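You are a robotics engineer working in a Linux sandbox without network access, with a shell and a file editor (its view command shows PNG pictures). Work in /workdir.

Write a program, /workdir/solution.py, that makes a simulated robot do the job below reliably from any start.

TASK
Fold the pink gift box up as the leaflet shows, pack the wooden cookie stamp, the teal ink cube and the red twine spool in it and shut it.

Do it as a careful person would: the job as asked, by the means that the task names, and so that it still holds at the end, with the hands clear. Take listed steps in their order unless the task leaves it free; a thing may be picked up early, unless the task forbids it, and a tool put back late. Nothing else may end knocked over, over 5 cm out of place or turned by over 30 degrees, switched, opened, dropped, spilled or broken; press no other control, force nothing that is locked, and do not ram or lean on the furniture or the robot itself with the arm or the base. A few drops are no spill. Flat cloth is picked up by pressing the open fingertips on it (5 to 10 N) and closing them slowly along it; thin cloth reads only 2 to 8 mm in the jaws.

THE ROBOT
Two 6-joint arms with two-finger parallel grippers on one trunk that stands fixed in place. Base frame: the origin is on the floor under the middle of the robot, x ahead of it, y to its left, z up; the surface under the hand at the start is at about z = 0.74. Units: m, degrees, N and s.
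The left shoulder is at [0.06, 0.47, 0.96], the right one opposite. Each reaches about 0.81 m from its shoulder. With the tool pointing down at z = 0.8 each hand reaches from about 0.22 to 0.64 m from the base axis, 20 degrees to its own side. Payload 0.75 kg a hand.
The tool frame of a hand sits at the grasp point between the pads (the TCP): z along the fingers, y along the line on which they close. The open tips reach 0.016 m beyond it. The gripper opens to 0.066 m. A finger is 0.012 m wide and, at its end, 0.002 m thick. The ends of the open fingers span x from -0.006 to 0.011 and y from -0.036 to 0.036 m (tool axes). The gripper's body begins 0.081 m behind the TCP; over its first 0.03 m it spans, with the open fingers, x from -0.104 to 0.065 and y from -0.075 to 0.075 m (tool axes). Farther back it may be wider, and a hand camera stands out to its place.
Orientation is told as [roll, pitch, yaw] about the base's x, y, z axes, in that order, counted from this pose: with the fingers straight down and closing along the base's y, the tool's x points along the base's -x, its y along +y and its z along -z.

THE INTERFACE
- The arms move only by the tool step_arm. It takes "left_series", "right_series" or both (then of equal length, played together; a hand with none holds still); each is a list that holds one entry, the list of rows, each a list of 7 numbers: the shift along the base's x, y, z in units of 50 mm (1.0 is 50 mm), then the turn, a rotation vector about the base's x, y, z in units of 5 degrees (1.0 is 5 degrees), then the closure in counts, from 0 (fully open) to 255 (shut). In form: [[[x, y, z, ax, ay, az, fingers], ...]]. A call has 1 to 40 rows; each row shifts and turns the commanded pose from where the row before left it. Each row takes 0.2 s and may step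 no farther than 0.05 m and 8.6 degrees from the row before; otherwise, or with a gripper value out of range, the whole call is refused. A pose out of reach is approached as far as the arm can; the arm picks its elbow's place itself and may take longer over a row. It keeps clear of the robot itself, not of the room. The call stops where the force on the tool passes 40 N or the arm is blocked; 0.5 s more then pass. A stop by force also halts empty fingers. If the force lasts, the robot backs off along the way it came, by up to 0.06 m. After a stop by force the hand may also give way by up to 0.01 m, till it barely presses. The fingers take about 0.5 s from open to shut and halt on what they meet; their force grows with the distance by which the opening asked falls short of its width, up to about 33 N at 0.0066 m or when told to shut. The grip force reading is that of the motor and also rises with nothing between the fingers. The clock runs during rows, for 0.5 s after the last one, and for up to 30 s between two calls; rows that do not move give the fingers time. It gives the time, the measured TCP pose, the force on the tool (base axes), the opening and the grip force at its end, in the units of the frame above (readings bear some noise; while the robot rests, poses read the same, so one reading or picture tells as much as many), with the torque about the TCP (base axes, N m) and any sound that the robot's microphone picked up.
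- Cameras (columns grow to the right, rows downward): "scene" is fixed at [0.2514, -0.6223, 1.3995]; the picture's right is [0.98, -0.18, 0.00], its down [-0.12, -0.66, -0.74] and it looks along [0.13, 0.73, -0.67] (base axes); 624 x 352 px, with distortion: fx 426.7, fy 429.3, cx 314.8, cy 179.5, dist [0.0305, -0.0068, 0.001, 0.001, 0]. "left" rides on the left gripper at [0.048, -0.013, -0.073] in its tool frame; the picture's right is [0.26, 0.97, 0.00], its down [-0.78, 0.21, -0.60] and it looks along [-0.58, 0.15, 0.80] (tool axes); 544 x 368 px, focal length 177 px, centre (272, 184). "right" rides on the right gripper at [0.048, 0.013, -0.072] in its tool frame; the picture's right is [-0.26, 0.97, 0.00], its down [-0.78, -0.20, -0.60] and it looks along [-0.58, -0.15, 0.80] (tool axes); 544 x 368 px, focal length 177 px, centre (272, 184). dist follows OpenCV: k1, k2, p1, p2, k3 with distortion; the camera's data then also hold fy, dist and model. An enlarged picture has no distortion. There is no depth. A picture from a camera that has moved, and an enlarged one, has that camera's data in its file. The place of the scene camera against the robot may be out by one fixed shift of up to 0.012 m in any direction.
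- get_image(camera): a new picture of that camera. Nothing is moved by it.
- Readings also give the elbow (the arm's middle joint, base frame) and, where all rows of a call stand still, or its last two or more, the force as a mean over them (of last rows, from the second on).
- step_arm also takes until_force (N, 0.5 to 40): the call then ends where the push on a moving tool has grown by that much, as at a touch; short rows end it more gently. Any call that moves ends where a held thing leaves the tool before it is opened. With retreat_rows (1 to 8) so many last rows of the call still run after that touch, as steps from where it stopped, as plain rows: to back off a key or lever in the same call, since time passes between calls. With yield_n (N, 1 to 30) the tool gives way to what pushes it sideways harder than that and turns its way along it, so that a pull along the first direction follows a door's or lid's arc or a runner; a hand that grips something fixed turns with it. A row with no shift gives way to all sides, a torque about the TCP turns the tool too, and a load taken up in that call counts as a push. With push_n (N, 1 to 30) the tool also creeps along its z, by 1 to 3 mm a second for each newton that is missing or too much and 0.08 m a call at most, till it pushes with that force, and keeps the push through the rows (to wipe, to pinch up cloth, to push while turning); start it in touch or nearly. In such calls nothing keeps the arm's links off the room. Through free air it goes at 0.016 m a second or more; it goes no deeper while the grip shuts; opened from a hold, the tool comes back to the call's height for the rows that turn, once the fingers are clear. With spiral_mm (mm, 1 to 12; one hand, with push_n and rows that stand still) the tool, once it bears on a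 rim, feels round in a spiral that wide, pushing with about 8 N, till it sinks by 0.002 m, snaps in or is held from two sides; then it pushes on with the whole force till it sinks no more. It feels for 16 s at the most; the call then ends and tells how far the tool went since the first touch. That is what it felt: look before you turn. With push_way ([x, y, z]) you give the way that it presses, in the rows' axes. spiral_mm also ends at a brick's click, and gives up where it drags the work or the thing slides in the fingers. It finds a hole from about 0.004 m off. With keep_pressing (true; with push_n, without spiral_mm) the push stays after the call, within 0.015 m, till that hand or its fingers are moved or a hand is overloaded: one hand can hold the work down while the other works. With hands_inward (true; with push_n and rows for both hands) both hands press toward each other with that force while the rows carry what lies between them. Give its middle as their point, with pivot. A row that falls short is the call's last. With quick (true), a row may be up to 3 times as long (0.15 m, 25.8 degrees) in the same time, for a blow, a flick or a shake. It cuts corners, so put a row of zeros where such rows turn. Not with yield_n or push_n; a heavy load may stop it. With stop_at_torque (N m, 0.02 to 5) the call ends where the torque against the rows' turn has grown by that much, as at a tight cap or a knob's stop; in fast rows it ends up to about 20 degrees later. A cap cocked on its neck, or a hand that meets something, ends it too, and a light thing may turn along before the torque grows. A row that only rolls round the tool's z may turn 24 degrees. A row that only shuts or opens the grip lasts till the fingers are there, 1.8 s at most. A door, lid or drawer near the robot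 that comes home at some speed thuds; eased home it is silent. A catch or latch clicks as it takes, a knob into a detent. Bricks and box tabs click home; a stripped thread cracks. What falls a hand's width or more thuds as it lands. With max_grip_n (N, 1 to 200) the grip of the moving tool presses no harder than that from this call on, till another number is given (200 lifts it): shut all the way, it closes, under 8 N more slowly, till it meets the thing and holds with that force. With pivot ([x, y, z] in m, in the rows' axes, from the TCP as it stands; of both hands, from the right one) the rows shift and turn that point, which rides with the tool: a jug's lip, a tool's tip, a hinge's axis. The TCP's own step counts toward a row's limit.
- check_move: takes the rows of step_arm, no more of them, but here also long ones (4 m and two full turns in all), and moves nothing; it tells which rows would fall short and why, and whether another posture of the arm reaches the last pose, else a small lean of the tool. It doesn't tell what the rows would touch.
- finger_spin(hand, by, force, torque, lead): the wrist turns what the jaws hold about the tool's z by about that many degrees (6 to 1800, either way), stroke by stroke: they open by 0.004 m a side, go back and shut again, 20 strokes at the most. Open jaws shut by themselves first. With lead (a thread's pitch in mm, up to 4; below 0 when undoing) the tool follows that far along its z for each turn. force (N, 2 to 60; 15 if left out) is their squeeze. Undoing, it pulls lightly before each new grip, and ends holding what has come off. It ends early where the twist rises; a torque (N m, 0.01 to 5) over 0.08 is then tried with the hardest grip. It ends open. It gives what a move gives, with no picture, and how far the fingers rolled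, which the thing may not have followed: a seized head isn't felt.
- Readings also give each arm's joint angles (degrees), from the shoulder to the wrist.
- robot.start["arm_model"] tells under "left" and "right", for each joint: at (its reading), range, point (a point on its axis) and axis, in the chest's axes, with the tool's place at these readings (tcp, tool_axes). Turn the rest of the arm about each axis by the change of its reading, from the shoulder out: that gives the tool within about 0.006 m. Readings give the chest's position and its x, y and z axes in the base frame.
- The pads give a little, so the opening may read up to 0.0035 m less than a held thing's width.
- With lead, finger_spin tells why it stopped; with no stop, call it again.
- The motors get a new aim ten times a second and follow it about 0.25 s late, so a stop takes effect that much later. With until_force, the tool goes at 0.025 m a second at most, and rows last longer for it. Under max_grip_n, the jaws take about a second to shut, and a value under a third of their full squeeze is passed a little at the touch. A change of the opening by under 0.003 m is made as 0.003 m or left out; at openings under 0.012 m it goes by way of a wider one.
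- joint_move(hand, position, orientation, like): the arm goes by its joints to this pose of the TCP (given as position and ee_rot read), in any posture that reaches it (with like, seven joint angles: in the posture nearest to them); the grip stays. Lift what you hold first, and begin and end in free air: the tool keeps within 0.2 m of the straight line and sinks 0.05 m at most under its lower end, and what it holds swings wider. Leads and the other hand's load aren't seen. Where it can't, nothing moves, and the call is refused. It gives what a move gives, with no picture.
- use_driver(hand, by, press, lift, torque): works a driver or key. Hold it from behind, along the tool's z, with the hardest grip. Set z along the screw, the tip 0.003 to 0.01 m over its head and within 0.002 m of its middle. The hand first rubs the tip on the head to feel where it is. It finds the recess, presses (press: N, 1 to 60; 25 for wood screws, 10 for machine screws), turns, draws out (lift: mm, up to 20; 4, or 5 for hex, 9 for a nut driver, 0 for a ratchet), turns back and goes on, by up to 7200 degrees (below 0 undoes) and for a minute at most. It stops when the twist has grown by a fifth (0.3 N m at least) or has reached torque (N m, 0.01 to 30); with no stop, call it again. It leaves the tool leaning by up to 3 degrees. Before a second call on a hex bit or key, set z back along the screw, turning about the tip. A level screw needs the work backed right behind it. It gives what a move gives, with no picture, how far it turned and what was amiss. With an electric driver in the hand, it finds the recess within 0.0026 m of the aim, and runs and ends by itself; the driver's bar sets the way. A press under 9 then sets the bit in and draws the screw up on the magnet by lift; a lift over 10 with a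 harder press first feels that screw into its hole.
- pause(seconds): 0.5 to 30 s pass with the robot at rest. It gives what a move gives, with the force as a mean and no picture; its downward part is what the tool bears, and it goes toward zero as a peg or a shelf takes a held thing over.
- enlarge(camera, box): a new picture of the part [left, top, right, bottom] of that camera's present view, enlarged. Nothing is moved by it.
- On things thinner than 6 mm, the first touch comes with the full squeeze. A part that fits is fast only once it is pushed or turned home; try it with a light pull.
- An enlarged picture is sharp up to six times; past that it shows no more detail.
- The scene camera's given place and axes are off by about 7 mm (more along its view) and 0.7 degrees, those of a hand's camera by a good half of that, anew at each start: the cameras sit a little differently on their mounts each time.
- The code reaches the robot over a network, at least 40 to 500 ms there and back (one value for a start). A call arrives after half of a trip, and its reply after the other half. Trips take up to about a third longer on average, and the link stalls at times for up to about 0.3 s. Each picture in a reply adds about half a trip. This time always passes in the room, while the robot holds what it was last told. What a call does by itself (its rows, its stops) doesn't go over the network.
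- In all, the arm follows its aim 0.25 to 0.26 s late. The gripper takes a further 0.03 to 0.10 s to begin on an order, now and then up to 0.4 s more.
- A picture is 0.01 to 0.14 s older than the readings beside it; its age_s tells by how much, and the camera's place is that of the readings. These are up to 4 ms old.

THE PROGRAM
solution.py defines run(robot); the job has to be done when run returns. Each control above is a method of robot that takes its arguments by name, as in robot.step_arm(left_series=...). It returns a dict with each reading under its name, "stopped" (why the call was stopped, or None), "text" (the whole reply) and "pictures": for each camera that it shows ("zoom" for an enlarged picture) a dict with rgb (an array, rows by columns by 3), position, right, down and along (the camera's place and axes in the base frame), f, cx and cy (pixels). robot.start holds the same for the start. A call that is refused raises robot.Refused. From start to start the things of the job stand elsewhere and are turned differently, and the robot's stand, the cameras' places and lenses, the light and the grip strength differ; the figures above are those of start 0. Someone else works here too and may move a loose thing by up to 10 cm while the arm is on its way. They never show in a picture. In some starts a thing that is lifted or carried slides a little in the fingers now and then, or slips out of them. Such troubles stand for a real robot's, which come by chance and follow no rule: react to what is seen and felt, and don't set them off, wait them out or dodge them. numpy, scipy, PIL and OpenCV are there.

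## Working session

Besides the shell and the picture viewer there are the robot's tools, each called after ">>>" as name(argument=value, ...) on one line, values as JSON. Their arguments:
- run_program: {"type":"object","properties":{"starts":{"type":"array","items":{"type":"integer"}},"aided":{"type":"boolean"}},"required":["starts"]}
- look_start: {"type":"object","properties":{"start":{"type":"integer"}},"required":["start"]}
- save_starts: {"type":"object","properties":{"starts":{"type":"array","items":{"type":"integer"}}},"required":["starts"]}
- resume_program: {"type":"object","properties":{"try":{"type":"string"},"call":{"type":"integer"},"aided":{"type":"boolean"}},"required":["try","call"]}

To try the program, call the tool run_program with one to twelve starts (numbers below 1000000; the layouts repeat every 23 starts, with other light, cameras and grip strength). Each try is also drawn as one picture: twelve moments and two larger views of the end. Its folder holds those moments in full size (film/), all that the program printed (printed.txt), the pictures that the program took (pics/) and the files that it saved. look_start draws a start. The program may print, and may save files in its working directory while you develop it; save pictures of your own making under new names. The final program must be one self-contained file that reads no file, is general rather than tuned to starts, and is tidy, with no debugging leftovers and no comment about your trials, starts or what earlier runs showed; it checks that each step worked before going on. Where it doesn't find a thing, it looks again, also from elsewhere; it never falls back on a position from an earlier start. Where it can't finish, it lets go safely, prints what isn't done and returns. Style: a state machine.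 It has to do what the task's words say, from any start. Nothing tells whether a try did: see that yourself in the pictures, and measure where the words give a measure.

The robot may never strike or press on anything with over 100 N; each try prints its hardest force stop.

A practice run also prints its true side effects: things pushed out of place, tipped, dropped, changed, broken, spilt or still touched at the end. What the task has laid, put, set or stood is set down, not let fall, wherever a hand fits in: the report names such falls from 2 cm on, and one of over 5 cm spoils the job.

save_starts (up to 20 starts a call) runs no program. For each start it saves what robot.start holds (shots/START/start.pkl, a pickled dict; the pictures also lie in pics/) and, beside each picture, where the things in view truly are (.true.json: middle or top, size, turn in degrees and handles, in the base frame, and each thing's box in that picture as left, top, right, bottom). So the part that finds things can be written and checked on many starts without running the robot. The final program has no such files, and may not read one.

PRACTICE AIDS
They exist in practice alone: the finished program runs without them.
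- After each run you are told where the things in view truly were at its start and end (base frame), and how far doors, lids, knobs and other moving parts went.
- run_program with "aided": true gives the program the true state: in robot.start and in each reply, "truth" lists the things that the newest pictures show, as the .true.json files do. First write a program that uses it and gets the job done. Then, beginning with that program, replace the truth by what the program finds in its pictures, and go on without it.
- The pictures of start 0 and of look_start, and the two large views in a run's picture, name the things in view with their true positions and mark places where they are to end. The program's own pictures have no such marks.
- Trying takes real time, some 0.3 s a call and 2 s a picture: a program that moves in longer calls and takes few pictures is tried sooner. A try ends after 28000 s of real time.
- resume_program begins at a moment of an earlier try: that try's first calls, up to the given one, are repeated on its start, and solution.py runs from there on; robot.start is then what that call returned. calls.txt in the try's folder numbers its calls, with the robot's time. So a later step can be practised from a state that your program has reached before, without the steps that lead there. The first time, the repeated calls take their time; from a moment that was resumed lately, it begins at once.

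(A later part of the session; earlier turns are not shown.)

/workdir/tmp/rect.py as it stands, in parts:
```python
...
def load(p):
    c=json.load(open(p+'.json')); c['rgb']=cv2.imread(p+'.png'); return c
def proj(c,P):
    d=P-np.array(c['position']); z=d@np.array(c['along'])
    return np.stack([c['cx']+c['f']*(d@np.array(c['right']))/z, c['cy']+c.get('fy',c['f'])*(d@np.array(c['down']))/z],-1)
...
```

View /workdir/tmp/a.png

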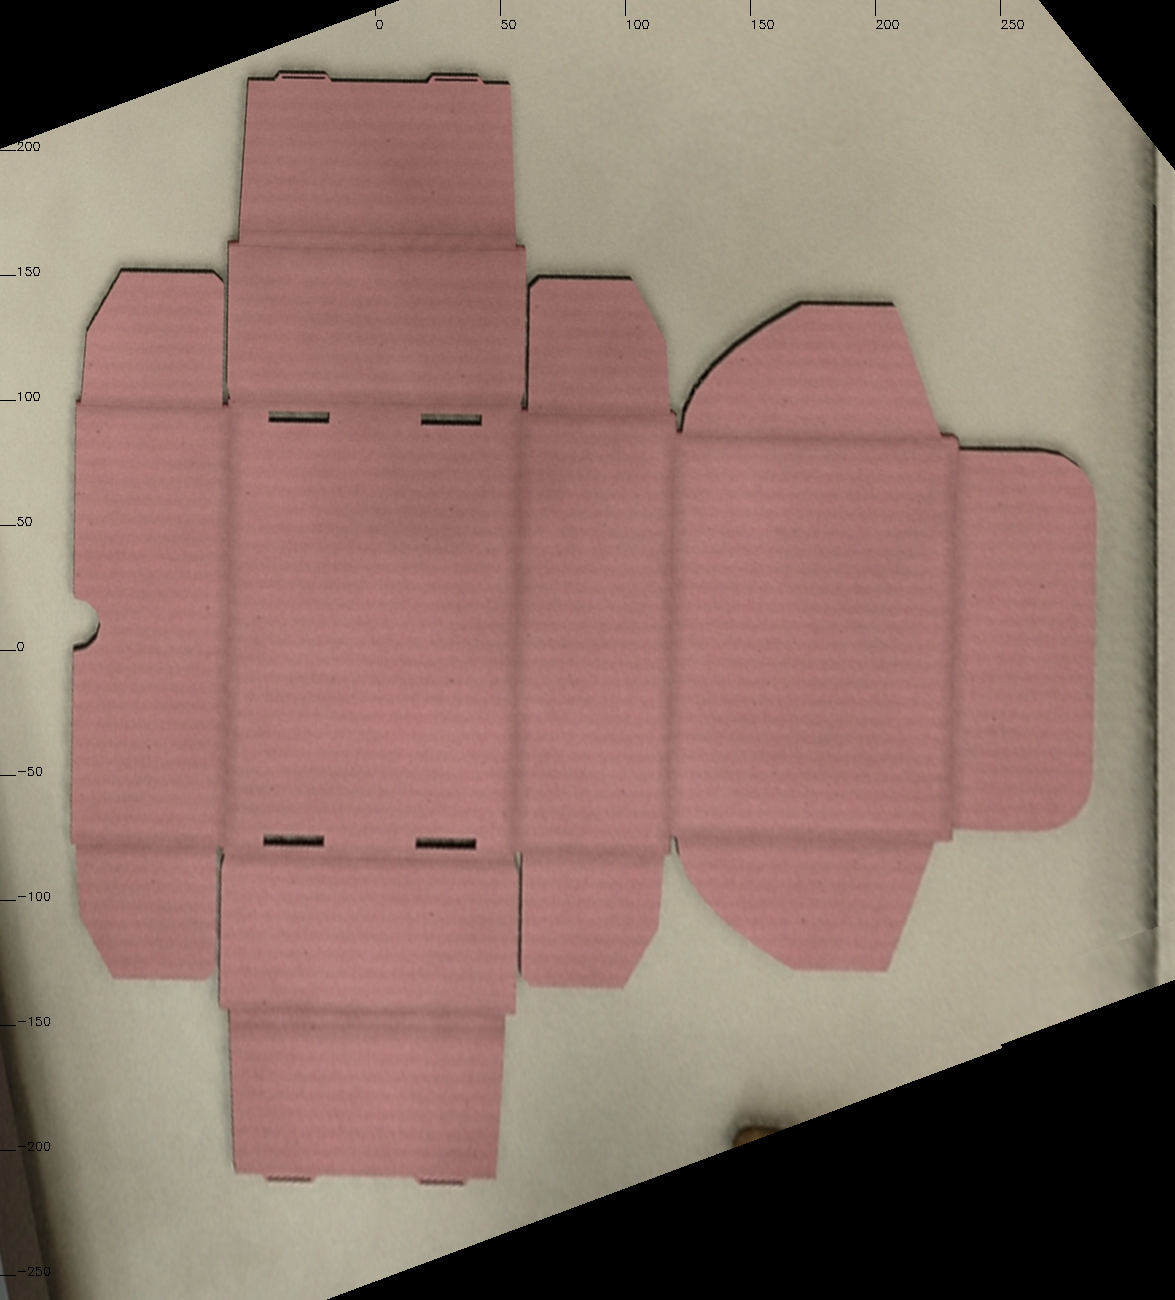

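```bash
cd /workdir; cat > tmp/rect2.py <<'E'
import cv2,numpy as np
from scipy.optimize import least_squares
from scipy.ndimage import map_coordinates,gaussian_filter
im=cv2.imread('tmp/a.png'); g=gaussian_filter(im[...,2].astype(float),1.5)
src=np.array([[-59,93.3],[59,93.3],[-59,-93.3],[59,-93.3],[237,82.5],[237,-82.5]],np.float32)
dst=np.array([[228,401],[521,405],[222,855],[516,860],[948,436],[943,841]],np.float32)
H,_=cv2.findHomography(src,dst)
lines=[((-59,-80),(-59,80)),((59,-80),(59,80)),((122,-75),(122,75)),((237,-65),(237,65)),((-12,93.3),(12,93.3)),((-12,-93.3),(12,-93.3)),((-115,90),(-65,90)),((-115,-90),(-65,-90)),((115,90),(65,90)),((115,-90),(65,-90)),((130,82.5),(225,82.5)),((130,-82.5),(225,-82.5)),((-50,159.7),(50,159.7)),((-50,-159.7),(50,-159.7))]
ap=lambda H,p:cv2.perspectiveTransform(np.array(p,float).reshape(-1,1,2),H).reshape(-1,2)
for it in range(3):
    obs=[]
    for a,b in lines:
        a=np.array(a,float);b=np.array(b,float);d=(b-a)/np.linalg.norm(b-a);n=np.array([-d[1],d[0]])
        for t0 in (0,.5):
            ts=np.linspace(t0,t0+.5,30); os_=np.arange(-9,9.01,.25)
            pr=np.array([map_coordinates(g,ap(H,a+np.outer(ts,b-a)+o*n).T[::-1],order=1).mean() for o in os_])
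            pr=pr-np.linspace(pr[0],pr[-1],len(pr)); w=np.clip(-pr+pr.min()*.4,0,None); o=(w*os_).sum()/w.sum()
            obs.append((ap(H,a+(t0+.25)*(b-a)+o*n)[0],a,n))
    def res(h):
        Hi=np.append(h,1).reshape(3,3); return [(ap(Hi,p)[0]-a)@n for p,a,n in obs]
    Hi=np.linalg.inv(H);Hi/=Hi[2,2]
    s=least_squares(res,Hi.ravel()[:8],x_scale='jac'); H=np.linalg.inv(np.append(s.x,1).reshape(3,3))
print(np.round(s.fun,1))
S=3
xs=np.arange(-135,305,1/S); ys=np.arange(240,-30,-1/S); X,Y=np.meshgrid(xs,ys)
outs=[]
for sg in (1,-1):
    uv=ap(H,np.stack([X,sg*Y],-1)).reshape(X.shape+(2,)).astype(np.float32)
    outs.append(cv2.remap(im,uv[...,0],uv[...,1],cv2.INTER_CUBIC))
o=(outs[0]//2+outs[1]//2)
half=[(-111,0),(-112.4,5.3),(-116.2,9.2),(-121.5,10.6),(-121.5,90),(-119.5,90),(-118.5,118),(-105,142.5),(-66.5,142.5),(-61.5,137.5),(-61,93),(-59,95),(-59.5,157),(-55.5,158),(-53,225),(-42,225),(-40,227.5),(-22,227.5),(-20,225),(20,225),(22,227.5),(40,227.5),(42,225),(53,225),(55.5,158),(59.5,157),(59,95),(61,93),(61.5,137.5),(66.5,142.5),(104,142.5),(117.5,118),(119,90),(122,90),(122.5,82.5),(124,86),(129,100),(140,113),(154,124.5),(172,135.5),(211,135.5),(230,82.5),(238,82.5),(238,77.5),(274,77.5),(283,76),(290,71),(294,63),(295,55),(295,0)]
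for p in half: cv2.circle(o,(int(round((p[0]+135)*S)),int(round((240-p[1])*S))),2,(255,0,0),-1)
for x in range(-130,305,10): cv2.line(o,(int((x+135)*S),0),(int((x+135)*S),6 if x%50 else 16),(0,0,0))
for y in range(-20,240,10): cv2.line(o,(0,int((240-y)*S)),(6 if y%50 else 16,int((240-y)*S)),(0,0,0))
cv2.imwrite('tmp/b.png',o)
E
python3 tmp/rect2.py
```

```text
[ 0.2 -0.2  0.1 -0.2 -0.   0.3 -0.3  0.2  0.4  0.  -0.6 -0.6  0.2  0.3
 -0.1  0.  -0.5 -0.2  0.4  0.2 -0.3 -0.1  0.2  0.3 -0.6 -0.   0.4  0.5]
```

View /workdir/tmp/b.png

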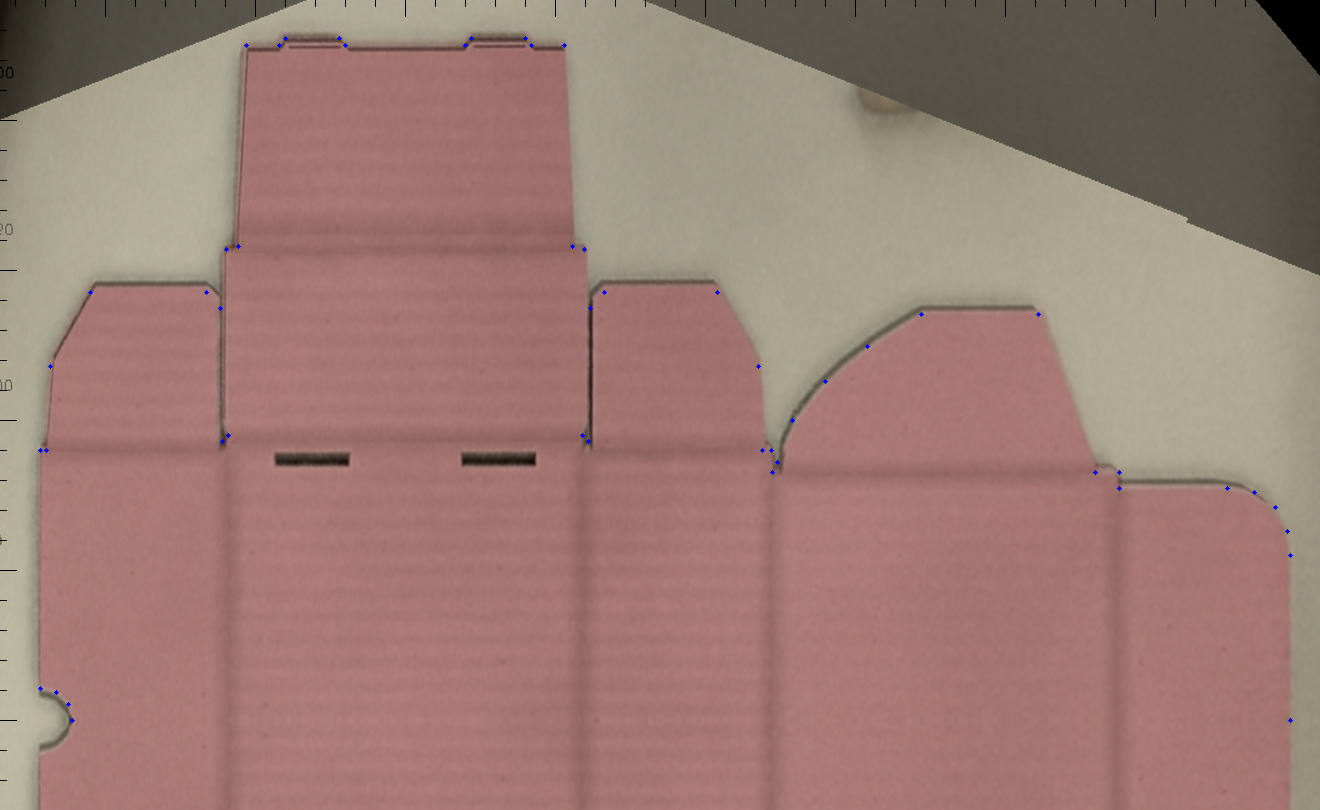

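```bash
cd /workdir; mkdir -p dev; cat > dev/lab.py <<'E'
"""Development helpers (not part of the final program)."""
import numpy as np, pickle, time, cv2
from scipy.spatial.transform import Rotation as Rot, Slerp
HOME=np.diag([-1.,1,-1])
def rv(v): return Rot.from_rotvec(v).as_matrix()
def Rx(d): return rv([np.radians(d),0,0])
def Ry(d): return rv([0,np.radians(d),0])
def Rz(d): return rv([0,0,np.radians(d)])
def logR(R): return Rot.from_matrix(R).as_rotvec()
def from_rpy(e): return Rot.from_euler('xyz',e,degrees=True).as_matrix()@HOME
def to_rpy(R): return Rot.from_matrix(R@HOME.T).as_euler('xyz',degrees=True)
IDX=[0,1,3,4,5,6]
class Kin:
    def __init__(s,start,side):
        m=start['arm_model'][side]; c=np.array(start['chest position'])
        s.q0=np.radians(np.array(m['at'])[IDX]); s.lim=np.radians(np.array(m['range'])[IDX])
        s.pt=np.array(m['point'])[IDX]+c; ax=np.array(m['axis'])[IDX]; s.ax=ax/np.linalg.norm(ax,axis=1)[:,None]
        s.tcp=np.array(m['tcp'])+c; s.R0=Rot.from_matrix(np.array(m['tool_axes']).T).as_matrix()
    def fk(s,q,full=False):
        R=np.eye(3);t=np.zeros(3);P=[];A=[]
        Rs=Rot.from_rotvec(s.ax*(np.asarray(q)-s.q0)[:,None]).as_matrix()
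        for i in range(6):
            P.append(R@s.pt[i]+t);A.append(R@s.ax[i])
            t=t+R@(s.pt[i]-Rs[i]@s.pt[i]);R=R@Rs[i]
        p=R@s.tcp+t;Rt=R@s.R0
        if not full: return p,Rt
        P=np.array(P);A=np.array(A)
        return p,Rt,np.vstack([np.cross(A,p-P).T,A.T]),P,A
    def ik(s,p,R,q):
        q=np.array(q,float)
        for it in range(60):
            pp,RR,J,_,_=s.fk(q,True); e=np.r_[p-pp,logR(R@RR.T)]
            if np.abs(e).max()<1e-6: break
            W=np.array([1,1,1,.3,.3,.3]); Jw=J*W[:,None]
            d=np.linalg.solve(Jw.T@Jw+1e-5*np.eye(6),Jw.T@(e*W)); d*=min(1,.4/np.abs(d).max())
            q=np.clip(q+d,s.lim[:,0],s.lim[:,1])
        return q,np.linalg.norm(e[:3])+.1*np.linalg.norm(e[3:])
class Lab:
    def __init__(s,robot,cmd=None):
        s.robot=robot; s.r=robot.start; s.log=[]; s.t0=time.time()
        s.cmd=cmd or {a:s.pose(a) for a in('left','right')}
        s.grip={a:0 if s.r[a+'_finger_gap']>.06 else 255 for a in('left','right')}
        if 'arm_model' in s.r: s.kin={a:Kin(s.r,a) for a in('left','right')}
        s.log.append(('start',{},s.r,dict(s.cmd)))
    def pose(s,a): return np.array(s.r[a+'_position']),from_rpy(s.r[a+'_ee_rot'])
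    def q(s,a): return np.radians(np.array(s.r[a+'_joint angles'])[IDX])
    def call(s,name,**kw):
        r=getattr(s.robot,name)(**kw)
        if 'left_position' in r: s.r=r
        s.log.append((name,kw,r,dict(s.cmd))); return r
    def rows(s,a,way,v=.03,w=7):
        p,R=s.cmd[a];out=[];g=s.grip[a]
        for W in way:
            p1,R1=np.array(W[0],float),W[1]; g=W[2] if len(W)>2 else g
            d=logR(R1@R.T); n=max(1,int(np.ceil(max(np.linalg.norm(p1-p)/v,np.degrees(np.linalg.norm(d))/w))))
            out+=[list((p1-p)/n/.05)+list(np.degrees(d)/n/5)+[int(g)]]*n; p,R=p1,R1
        s.grip[a]=g; s.cmd[a]=(p,R)
        return [[float(x) for x in r] for r in out]
    def move(s,v=.03,w=7,opts={},**ways):
        rs={a:s.rows(a,W,v,w) for a,W in ways.items()}; n=max(map(len,rs.values()))
        for a in rs: rs[a]+= [[0]*6+[rs[a][-1][6]]]*(n-len(rs[a]))
        for i in range(0,n,40):
            r=s.call('step_arm',**{a+'_series':[x[i:i+40]] for a,x in rs.items()},**opts)
            if r['stopped']: print('STOP',r['stopped']); break
        return r
    def pic(s,c): return s.call('get_image',camera=c)['pictures'][c]
    def zoom(s,c,box): return s.call('enlarge',camera=c,box=[float(b) for b in box])['pictures']['zoom']
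    def zoom_at(s,cam,P,size):
        u,v=proj(cam,np.array(P)); w=size*cam['f']/np.linalg.norm(P-cam['position'])/2; h=w*352/624
        u=np.clip(u,w,624-w);v=np.clip(v,h,352-h)
        return s.zoom('scene',[u-w,v-h,u+w,v+h])
    def truth(s,r=None): return {t['name'].replace('pink gift box ',''):t for t in (r or s.r).get('truth',[])}
    def save(s): pickle.dump(s.log,open('log.pkl','wb'))
def proj(c,P):
    d=P-np.array(c['position']); z=d@np.array(c['along'])
    return np.stack([c['cx']+c['f']*(d@np.array(c['right']))/z, c['cy']+c.get('fy',c['f'])*(d@np.array(c['down']))/z],-1)
def montage(ims,cols,path,scale=1):
    h=max(i.shape[0] for i in ims);w=max(i.shape[1] for i in ims); rows=-(-len(ims)//cols)
    o=np.zeros((rows*h,cols*w,3),np.uint8)
    for k,i in enumerate(ims):
        o[k//cols*h:k//cols*h+i.shape[0],k%cols*w:k%cols*w+i.shape[1]]=i[...,::-1]
        cv2.putText(o,str(k),(k%cols*w+4,k//cols*h+22),0,.7,(0,255,255),2)
    if scale!=1: o=cv2.resize(o,None,fx=scale,fy=scale,interpolation=cv2.INTER_AREA)
    cv2.imwrite(path,o)
E
cat > solution.py <<'E'
import sys; sys.path.insert(0,'/workdir/dev')
from lab import *
def run(robot):
    L=Lab(robot); sc=robot.start['pictures']['scene']
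    try:
        c=np.array([.352,.222,.743])
        L.move(right=[([.3,-.25,1.0],HOME)])
        # gripper shape
        P=np.array([.36,.33,.90])
        for g,yaw,pit in((0,0,0),(255,0,0),(255,90,0),(0,90,0),(0,45,0)):
            L.move(left=[(P,Rz(yaw)@HOME,g)]); L.zoom_at(sc,P+[0,0,.09],.5); L.zoom_at(sc,P+[0,0,.02],.2); L.pic('left')
        rng=np.random.default_rng(0)
        L.move(left=[([.35,.25,.95],HOME,0)])
        for k in range(22):
            R=Rz(rng.uniform(-90,60))@HOME
            R=rv(np.r_[rng.uniform(-.55,.55,2),0])@R
            p=c+[rng.uniform(-.03,.1),rng.uniform(-.1,.1),rng.uniform(.08,.2)]
            q,e=L.kin['left'].ik(p,R,L.q('left'))
            if e>1e-3: continue
            L.move(left=[(p,R,0)]); L.call('pause',seconds=.5); L.pic('left')
    finally: L.save()
E
```

```text
(no output)
```

>>> run_program(starts=[7])

```text
start 7: the program ran to its end; ended at 104 s after 88 calls; force stops 0; side effects: none; picture: runs/005_start7/film.png
truly, at the start (base frame, m): pink gift box middle [0.352, 0.222, 0.741], turned -101.0 degrees; wooden cookie stamp middle [0.494, -0.067, 0.753], turned 164.0 degrees; pink gift box inside top [0.356, 0.221, 0.743], turned -101.0 degrees; teal ink cube middle [0.473, -0.139, 0.753], turned 164.0 degrees; red twine spool middle [0.452, -0.211, 0.753], turned 164.0 degrees; pink gift box right inner wall middle [0.314, 0.032, 0.741], turned to 0.0 degrees (shut 90.0, open 0.0); narrow kit tray middle [0.473, -0.139, 0.745], turned 164.0 degrees; pink gift box right wall top middle [0.32, 0.066, 0.741], turned to 0.0 degrees (shut 90.0, open 0.0); pink gift box right outer wall middle [0.327, 0.1, 0.741], turned to -0.0 degrees (shut 90.0, open 0.0); pink gift box right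 back ear middle [0.417, 0.091, 0.741], turned to 0.0 degrees (shut 90.0, open 0.0); pink gift box right front ear middle [0.242, 0.126, 0.741], turned to -0.0 degrees (shut 90.0, open 0.0); pink gift box front wall middle [0.264, 0.24, 0.741], turned to 0.0 degrees (shut 90.0, open 0.0); pink gift box right lid wing middle [0.508, 0.083, 0.741], turned to 0.0 degrees (shut 90.0, open 0.0); pink gift box back wall middle [0.441, 0.204, 0.741], turned to -0.0 degrees (shut 90.0, open 0.0); pink gift box left outer wall middle [0.377, 0.345, 0.741], turned to -0.0 degrees (shut 90.0, open 0.0); pink gift box left front ear middle [0.288, 0.354, 0.741], turned to -0.0 degrees (shut 90.0, open 0.0)
truly, at the end (base frame, m): pink gift box middle [0.352, 0.222, 0.741], turned -101.0 degrees; wooden cookie stamp middle [0.494, -0.067, 0.753], turned 164.0 degrees; pink gift box inside top [0.356, 0.221, 0.743], turned -101.0 degrees; teal ink cube middle [0.473, -0.139, 0.753], turned 164.0 degrees; red twine spool middle [0.452, -0.211, 0.753], turned 164.0 degrees; pink gift box back wall middle [0.441, 0.204, 0.741], turned to -0.0 degrees (shut 90.0, open 0.0); pink gift box front wall middle [0.264, 0.24, 0.741], turned to 0.0 degrees (shut 90.0, open 0.0); pink gift box left outer wall middle [0.377, 0.345, 0.741], turned to -0.0 degrees (shut 90.0, open 0.0); pink gift box left back ear middle [0.463, 0.318, 0.741], turned to 0.0 degrees (shut 90.0, open 0.0); pink gift box left front ear middle [0.288, 0.354, 0.741], turned to -0.0 degrees (shut 90.0, open 0.0); pink gift box left wall top middle [0.384, 0.379, 0.741], turned to 0.0 degrees (shut 90.0, open 0.0); pink gift box right outer wall middle [0.327, 0.1, 0.741], turned to -0.0 degrees (shut 90.0, open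 0.0); pink gift box left inner wall middle [0.391, 0.412, 0.741], turned to 0.0 degrees (shut 90.0, open 0.0); pink gift box right back ear middle [0.417, 0.091, 0.741], turned to 0.0 degrees (shut 90.0, open 0.0); pink gift box right front ear middle [0.242, 0.126, 0.741], turned to -0.0 degrees (shut 90.0, open 0.0); pink gift box lid middle [0.528, 0.186, 0.741], turned to -0.0 degrees (shut 90.0, open 0.0)
truly, parts that move: pink gift box right inner wall turns from 90 (shut) to 0 (open) degrees: 0 at the start, 0 to 0 on the way, 0 at the end; pink gift box right wall top turns from 90 (shut) to 0 (open) degrees: 0 at the start, 0 to 0 on the way, 0 at the end; pink gift box right outer wall turns from 90 (shut) to 0 (open) degrees: -0 at the start, -0 to -0 on the way, -0 at the end; pink gift box right back ear turns from 90 (shut) to 0 (open) degrees: 0 at the start, 0 to 0 on the way, 0 at the end; pink gift box right front ear turns from 90 (shut) to 0 (open) degrees: -0 at the start, -0 to -0 on the way, -0 at the end; pink gift box front wall turns from 90 (shut) to 0 (open) degrees: 0 at the start, 0 to 0 on the way, 0 at the end; pink gift box right lid wing turns from 90 (shut) to 0 (open) degrees: 0 at the start, 0 to 0 on the way, 0 at the end; pink gift box back wall turns from 90 (shut) to 0 (open) degrees: -0 at the start, -0 to -0 on the way, -0 at the end
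```

```bash
cd /workdir; d=$(ls -d runs/* | tail -1); python3 -c "
import sys; sys.path.insert(0,'dev')
from lab import *
log=pickle.load(open('$d/log.pkl','rb'))
z=[l[2]['pictures']['zoom']['rgb'] for l in log if l[0]=='enlarge']
h=[l[2]['pictures']['left']['rgb'] for l in log if l[0]=='get_image']
gm=lambda i:(255*(i/255)**.6).astype(np.uint8)
montage([gm(i) for i in z[:9]],3,'tmp/a.png'); montage(h[:12],3,'tmp/b.png',.8)
"
```

```text
(no output)
```

View /workdir/tmp/a.png

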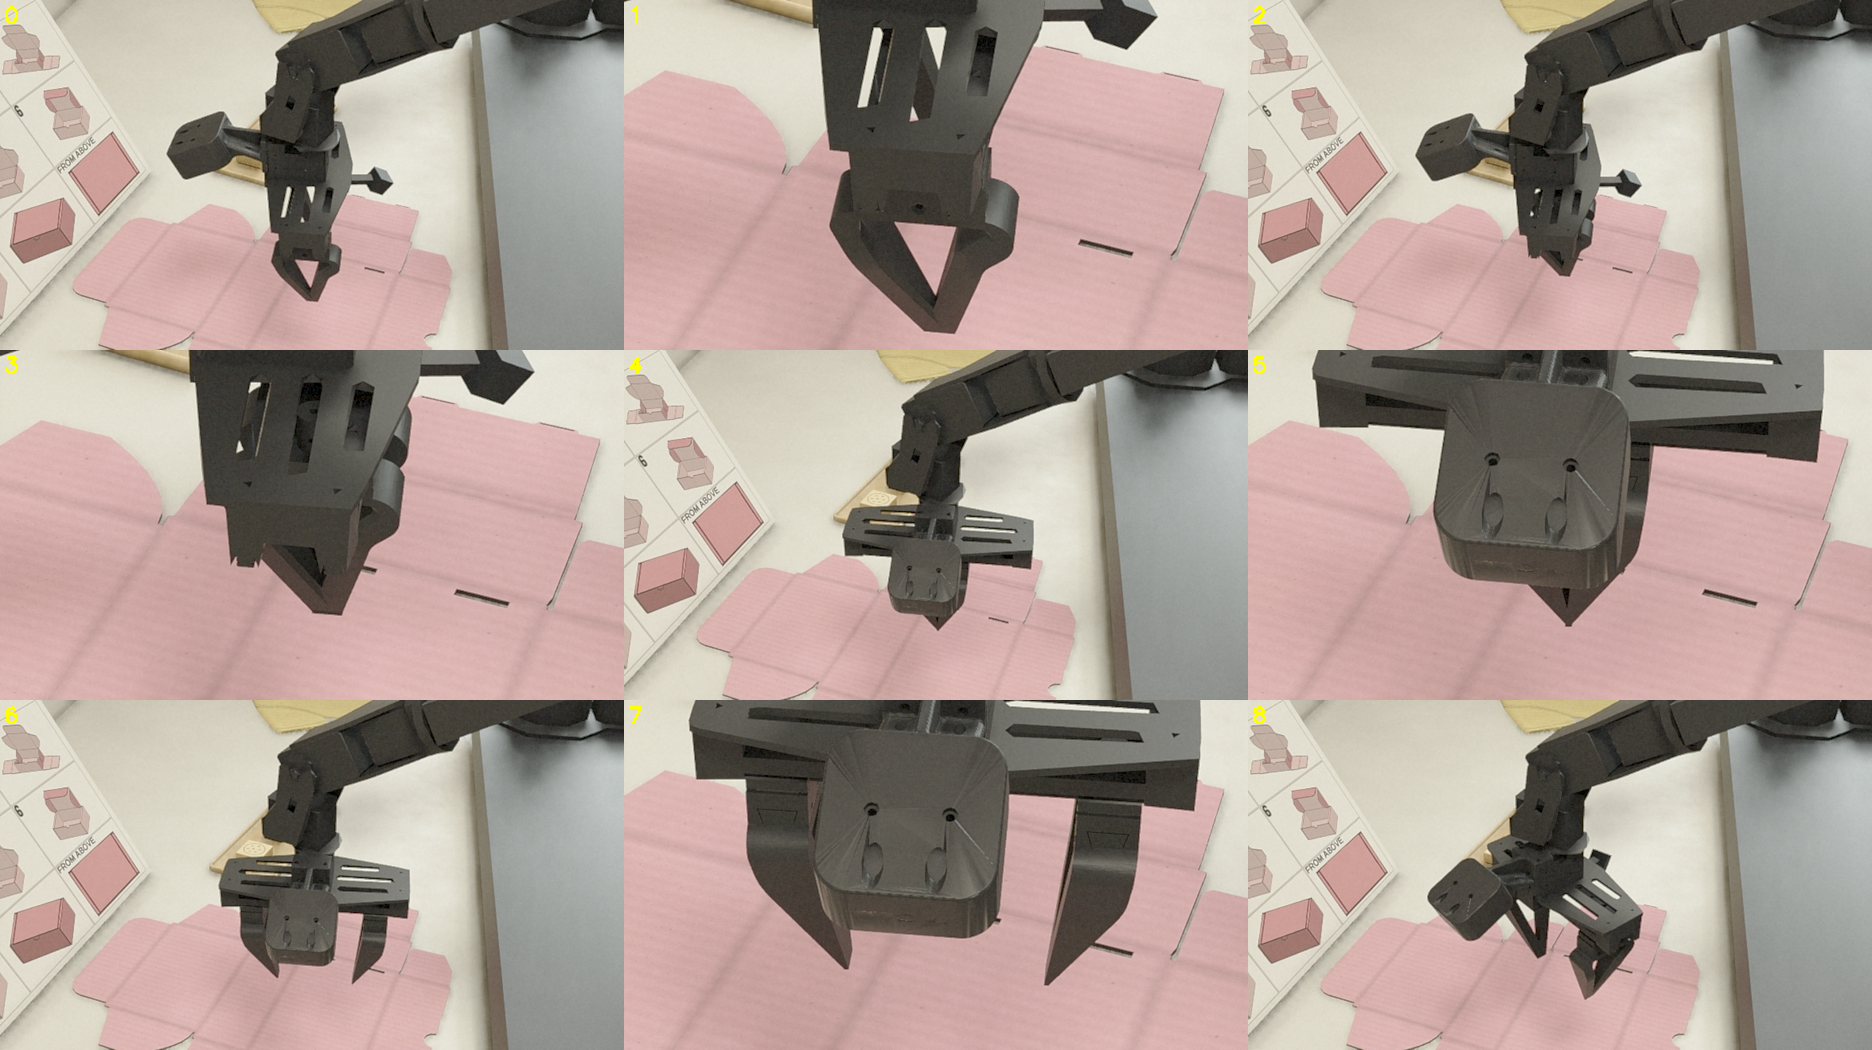

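View /workdir/tmp/b.png

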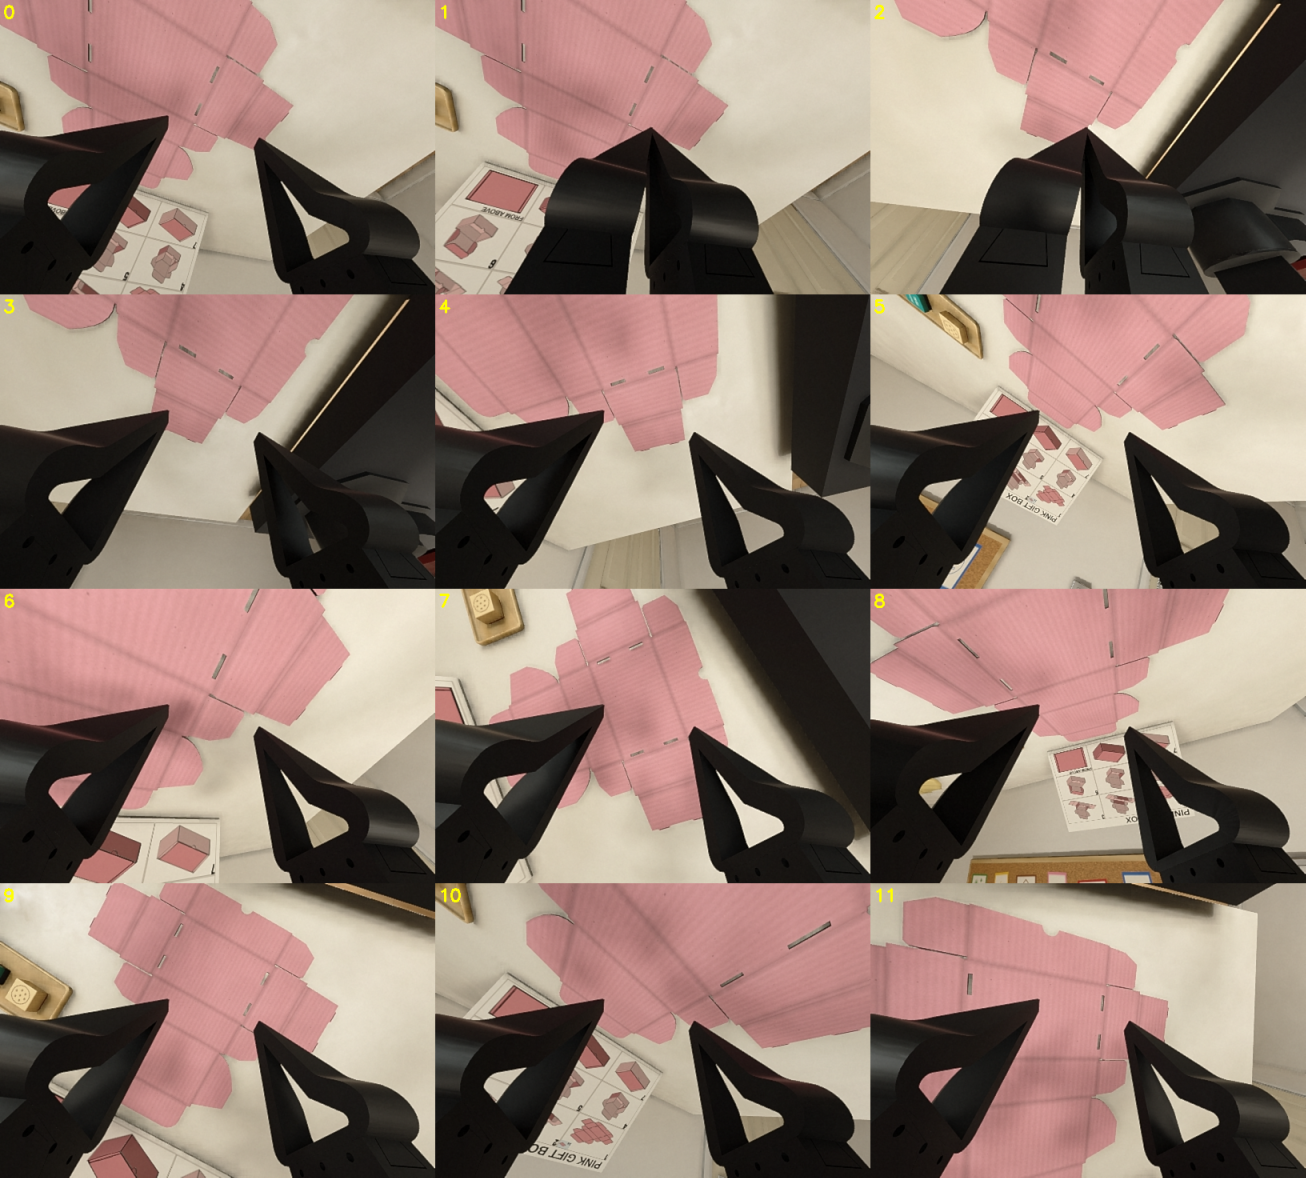

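```bash
cd /workdir; cat > dev/vis0.py <<'E'
from lab import *
from scipy.ndimage import map_coordinates
from scipy.optimize import least_squares
half=[(-111.3,0),(-112.6,5),(-116.3,8.8),(-121.7,10.2),(-121.7,90),(-119.5,90),(-118.3,120),(-104,145),(-66.3,145),(-61.5,140.5),(-61,93),(-59.5,95),(-59.8,157.5),(-56,157.5),(-53.3,224),(-42.5,224),(-40,227),(-22,227),(-19.5,224),(19.5,224),(22,227),(40,227),(42.5,224),(53.3,224),(56,157.5),(59.8,157.5),(59.5,95),(61,93),(61.5,140.5),(66.3,145),(104,145),(118.3,120),(119.5,92),(122,90),(124,84),(126,93),(129.5,101),(140,114),(154,125.7),(172.5,137),(211,137),(230,84),(238,84),(238,78.7),(272,78.7),(282,77),(290,71),(294,63),(295,55),(295,0)]
OUT=np.array(half+[(x,-y) for x,y in half[-2:0:-1]])/1000
def samples(step=.004,minlen=.005):
    P=[];N=[];E=[]
    for k,(a,b) in enumerate(zip(OUT,np.roll(OUT,-1,0))):
        L=np.linalg.norm(b-a)
        if L<minlen: continue
        if abs(abs(a[0])-.0605)<.002 and abs(abs(b[0])-.0605)<.002:
            continue
        n=max(1,int(L/step)); d=(b-a)/L
        for t in (np.arange(n)+.5)/n:
            P.append(a+t*(b-a));N.append([-d[1],d[0]]);E.append(min(k,len(OUT)-1-k))
    z=np.zeros((len(P),1)); return np.hstack([P,z]),np.hstack([N,z]),np.array(E)
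SP,SN,SE=samples()
def camT(c):
    return np.array(c['position'],float),Rot.from_matrix(np.array([c['right'],c['down'],c['along']]).T).as_matrix()
def pr(c,p,R,P):
    d=(P-p)@R; z=np.maximum(d[:,2],1e-3)
    return np.stack([c['cx']-.5+c['f']*d[:,0]/z,c['cy']-.5+c['f']*d[:,1]/z],-1),d[:,2]
def edges(c,p,R,P,N,rad):
    im=c['rgb'].astype(np.float32); pk=im[...,0]-im[...,1]; br=im[...,0]
    uv,z=pr(c,p,R,P); t=pr(c,p,R,P+np.cross([0,0,1],N)*1e-4)[0]-uv; n=np.stack([t[:,1],-t[:,0]],1); n/=np.linalg.norm(n,axis=1)[:,None]+1e-12
    n*=np.sign(((pr(c,p,R,P+N*1e-4)[0]-uv)*n).sum(1))[:,None]
    s=np.arange(-rad-3,rad+3.01,.5); X=uv[:,None]+n[:,None]*s[None,:,None]
    f=map_coordinates(pk,[X[...,1],X[...,0]],order=1,cval=np.nan); b=map_coordinates(br,[X[...,1],X[...,0]],order=1)
    g=f[:,:-4]-f[:,4:]; g=np.nan_to_num(g)[:,4:-4]; k=g.argmax(1)+6; i=np.arange(len(P))
    fi=f[i,k-5];fo=f[i,k+5]
    ok=(z>.02)&(fi-fo>25)&(b[i,np.minimum(k+6,len(s)-1)]>110)&(b[i,k-5]>110)
    w=np.stack([f[i,k+j] for j in range(-5,6)],1); fr=np.clip((w-fo[:,None])/(fi-fo+1e-6)[:,None],-.1,1.1)
    off=s[k]+(fr.sum(1)-5.5)*.5
    ok&=np.isfinite(off)
    return ok,uv+n*off[:,None],n
def fitcam(c,bp,bR,rads=(22,12,6,3,2)):
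    p,R=camT(c); P=SP@bR.T+bp; N=SN@bR.T
    for rad in rads:
        ok,e,n=edges(c,p,R,P,N,rad)
        res=lambda x:((pr(c,p+x[:3],rv(x[3:])@R,P[ok])[0]-e[ok])*n[ok]).sum(1)
        pw=np.r_[[1/.01]*3,[1/.1]*3]*(3 if rad>8 else .01)
        s=least_squares(lambda x:np.r_[res(x),x*pw],np.zeros(6),loss='soft_l1' if rad>5 else 'cauchy',f_scale=max(.3,rad/8))
        p,R=p+s.x[:3],rv(s.x[3:])@R
    return p,R,ok,res(s.x),e,n
E
cat > tmp/t1.py <<'E'
import sys; sys.path.insert(0,'dev')
from vis0 import *
np.set_printoptions(precision=1,suppress=True,linewidth=200)
log=pickle.load(open('runs/005_start7/log.pkl','rb'))
bp=np.array([.3523,.2222,.743]);bR=Rz(-11.4)
D=[];ims=[];er={}
for l in log:
    if 'left_position' in l[2]: r=l[2]
    if l[0]=='get_image':
        c=l[2]['pictures']['left']; p,R,ok,res,e,n=fitcam(c,bp,bR); p0,R0=camT(c)
        tp=np.array(r['left_position']); tR=from_rpy(r['left_ee_rot']); dR=R@R0.T
        tt=p+dR@(tp-p0)
        print(ok.sum(),'%.2f'%np.median(abs(res)),'dcam',(p-p0)*1e3,'dtcp',(tt-tp)*1e3,'drot',np.degrees(logR(dR)),np.array(r['left_joint angles'])[IDX])
        D.append((r,c,p,R,ok,e,n))
        im=c['rgb'].copy(); uv,z=pr(c,p,R,SP@bR.T+bp)
        sc=np.abs(((pr(c,p,R,(SP+SN*1e-3)@bR.T+bp)[0]-uv)*n).sum(1))[ok]
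        for k,x,s_ in zip(SE[ok],res,sc): 
            if s_>.6: er.setdefault(k,[]).append(-x/s_)
print([(half[k],round(float(np.median(v)),1)) for k,v in sorted(er.items()) if len(v)>15])
pickle.dump(D,open('tmp/D.pkl','wb'))
E
python3 tmp/t1.py
```

```text
215 0.15 dcam [-8.2  4.4  1.8] dtcp [-10.1   2.7   0.3] drot [-2.6  1.2  2. ] [ 24.9   1.9 118.3   0.6  59.1  24.4]
172 0.14 dcam [-8.1  2.6  2.4] dtcp [-10.    1.2   1. ] drot [-2.3  1.2  1.9] [ 24.9   2.  118.7   0.5  58.7  24.3]
144 0.12 dcam [ 0.7 -1.6  2.6] dtcp [-3.  -5.8  0.6] drot [-2.8  1.4  2.3] [ 25.4   2.3 118.7  -1.   59.2 115.4]
156 0.08 dcam [ 1.3 -1.6  2.7] dtcp [-2.5 -5.8  0.8] drot [-2.8  1.5  2.3] [ 25.4   2.3 118.7  -1.1  59.4 115.9]
145 0.12 dcam [-5.  -0.3  3.5] dtcp [-8.3 -2.9  1. ] drot [-2.7  1.4  2.2] [ 25.4   2.3 118.7  -0.5  58.8  71. ]
256 0.12 dcam [-7.1  4.5 -2.8] dtcp [-8.4  5.7 -5. ] drot [-1.8  1.6  2. ] [ 38.8 -18.2 140.4 -14.1  26.7  55.1]
139 0.11 dcam [-7.3  4.3  2.3] dtcp [-10.4   3.7   0.2] drot [-2.   1.5  2.5] [ 31.   30.7  93.7 -11.4  65.9  37.1]
269 0.19 dcam [-2.1  0.5  8.9] dtcp [-2.6 -3.1  9. ] drot [-2.6  0.4  2.5] [ 13.5   9.4 119.9  35.9  63.8  32.6]
225 0.16 dcam [-6.8 10.1 -3. ] dtcp [-6.6 12.8 -4.6] drot [-1.   1.7  2.8] [ 46.6  -4.9 134.  -33.7  31.3  27.1]
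266 0.11 dcam [-4.4  8.2  9.1] dtcp [-6.   3.2  9. ] drot [-3.3  1.   1.5] [ 20.8  39.6  66.8  17.8 100.8  21.9]
183 0.20 dcam [-7.1  7.8 -0.8] dtcp [-9.   8.5 -2.9] drot [-1.9  1.4  2. ] [ 37.8  13.7 117.9 -18.2  27.6  65.6]
197 0.11 dcam [-2.4  7.3  7.8] dtcp [-6.7  4.1  6.1] drot [-2.5  2.2  2.2] [ 37.7  38.9  77.6  -1.6 100.   21.5]
180 0.15 dcam [-7.5  4.8  2.7] dtcp [-9.1  4.   1.4] drot [-1.9  1.4  1.6] [36.8 23.6 91.6  5.4 54.3 32.9]
173 0.10 dcam [-2.3 10.6  1.9] dtcp [-3.9  7.4  2.7] drot [-2.   1.5  2.4] [ 33.4  28.8  99.   -5.8  79.7 -40.7]
165 0.16 dcam [-5.3  6.3  1.6] dtcp [-3.8  7.3  2. ] drot [-1.5  0.9  3. ] [ 32.   27.8 101.8  27.6  40.6 -27.2]
199 0.13 dcam [-7.   6.1 -1.5] dtcp [-6.4  9.  -2.7] drot [-1.1  1.4  2.9] [ 41.    7.9 119.   -4.9  22.2  15.3]
282 0.14 dcam [-5.5 10.3  2. ] dtcp [-8.5 10.   0.3] drot [-1.3  2.2  1.9] [ 51.   13.5 101.6 -22.6  83.2  -2.2]
202 0.14 dcam [-7.8  9.4  2.8] dtcp [-11.2   8.2   0.1] drot [-2.   2.2  1.6] [ 45.3  21.6  87.7 -19.4  91.7  23.3]
191 0.13 dcam [-4.1 -3.   6.8] dtcp [-7.2 -6.4  5.1] drot [-2.5  1.5  1.6] [32.1 23.  88.6  9.8 81.9 81.2]
240 0.16 dcam [-4.7  7.5  5.6] dtcp [-7.4  4.8  4.5] drot [-2.   1.9  0.6] [ 40.7  51.4  40.1  -1.6 109.   13.2]
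88 0.13 dcam [-6.7  0.7 -8.4] dtcp [-10.7   2.5 -11.1] drot [-1.   1.8  2.6] [ 41.4  11.7 111.  -48.9  63.9 114.7]
244 0.20 dcam [ 0.2 13.1  4.6] dtcp [-2.7  9.1  4.9] drot [-2.5  1.9  1.4] [ 37.2  54.7  50.8  -7.5 113.2 -30.2]
174 0.11 dcam [-10.6   4.2  -2.3] dtcp [-13.6   4.2  -5.9] drot [-1.7  2.2  1.4] [ 50.8  23.   89.2 -28.5  82.   87.9]
229 0.12 dcam [-2.2 11.3  1.3] dtcp [-3.2  9.3  1.9] drot [-1.6  1.6  2.5] [ 40.8  20.8 110.7  -5.9  64.2 -39.6]
131 0.14 dcam [-1.3  0.9  8.4] dtcp [-5.3 -2.7  7.1] drot [-2.4  1.7  2.9] [ 27.1  25.  107.1  11.4  73.7  44.5]
187 0.13 dcam [-3.5  6.9  6.3] dtcp [-4.6  4.   7.2] drot [-2.1  1.4  1.8] [32.5 40.8 73.8 19.5 89.3 -9.4]
228 0.21 dcam [-4.   2.1  0.3] dtcp [-6.4  2.4 -1.5] drot [-1.6  1.2  2.3] [ 38.5  -0.8 132.1  -6.1  20.3  86.8]
[((-111.3, 0), -0.5), ((-112.6, 5), -0.6), ((-116.3, 8.8), -0.7), ((-121.7, 10.2), 0.1), ((-119.5, 90), -0.1), ((-118.3, 120), -0.2), ((-104, 145), 0.0), ((-66.3, 145), -0.2), ((-56, 157.5), 0.1), ((-53.3, 224), -0.0), ((-40, 227), -0.6), ((-19.5, 224), 0.1), ((22, 227), -0.1), ((42.5, 224), 0.4), ((53.3, 224), -0.0), ((61.5, 140.5), -0.0), ((66.3, 145), 0.3), ((104, 145), -0.1), ((118.3, 120), -0.2), ((124, 84), -0.6), ((126, 93), -0.4), ((129.5, 101), -0.4), ((140, 114), -0.6), ((154, 125.7), -0.5), ((172.5, 137), -0.0), ((211, 137), 0.0), ((238, 78.7), -0.1), ((272, 78.7), -0.0), ((295, 55), -0.1)]
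```

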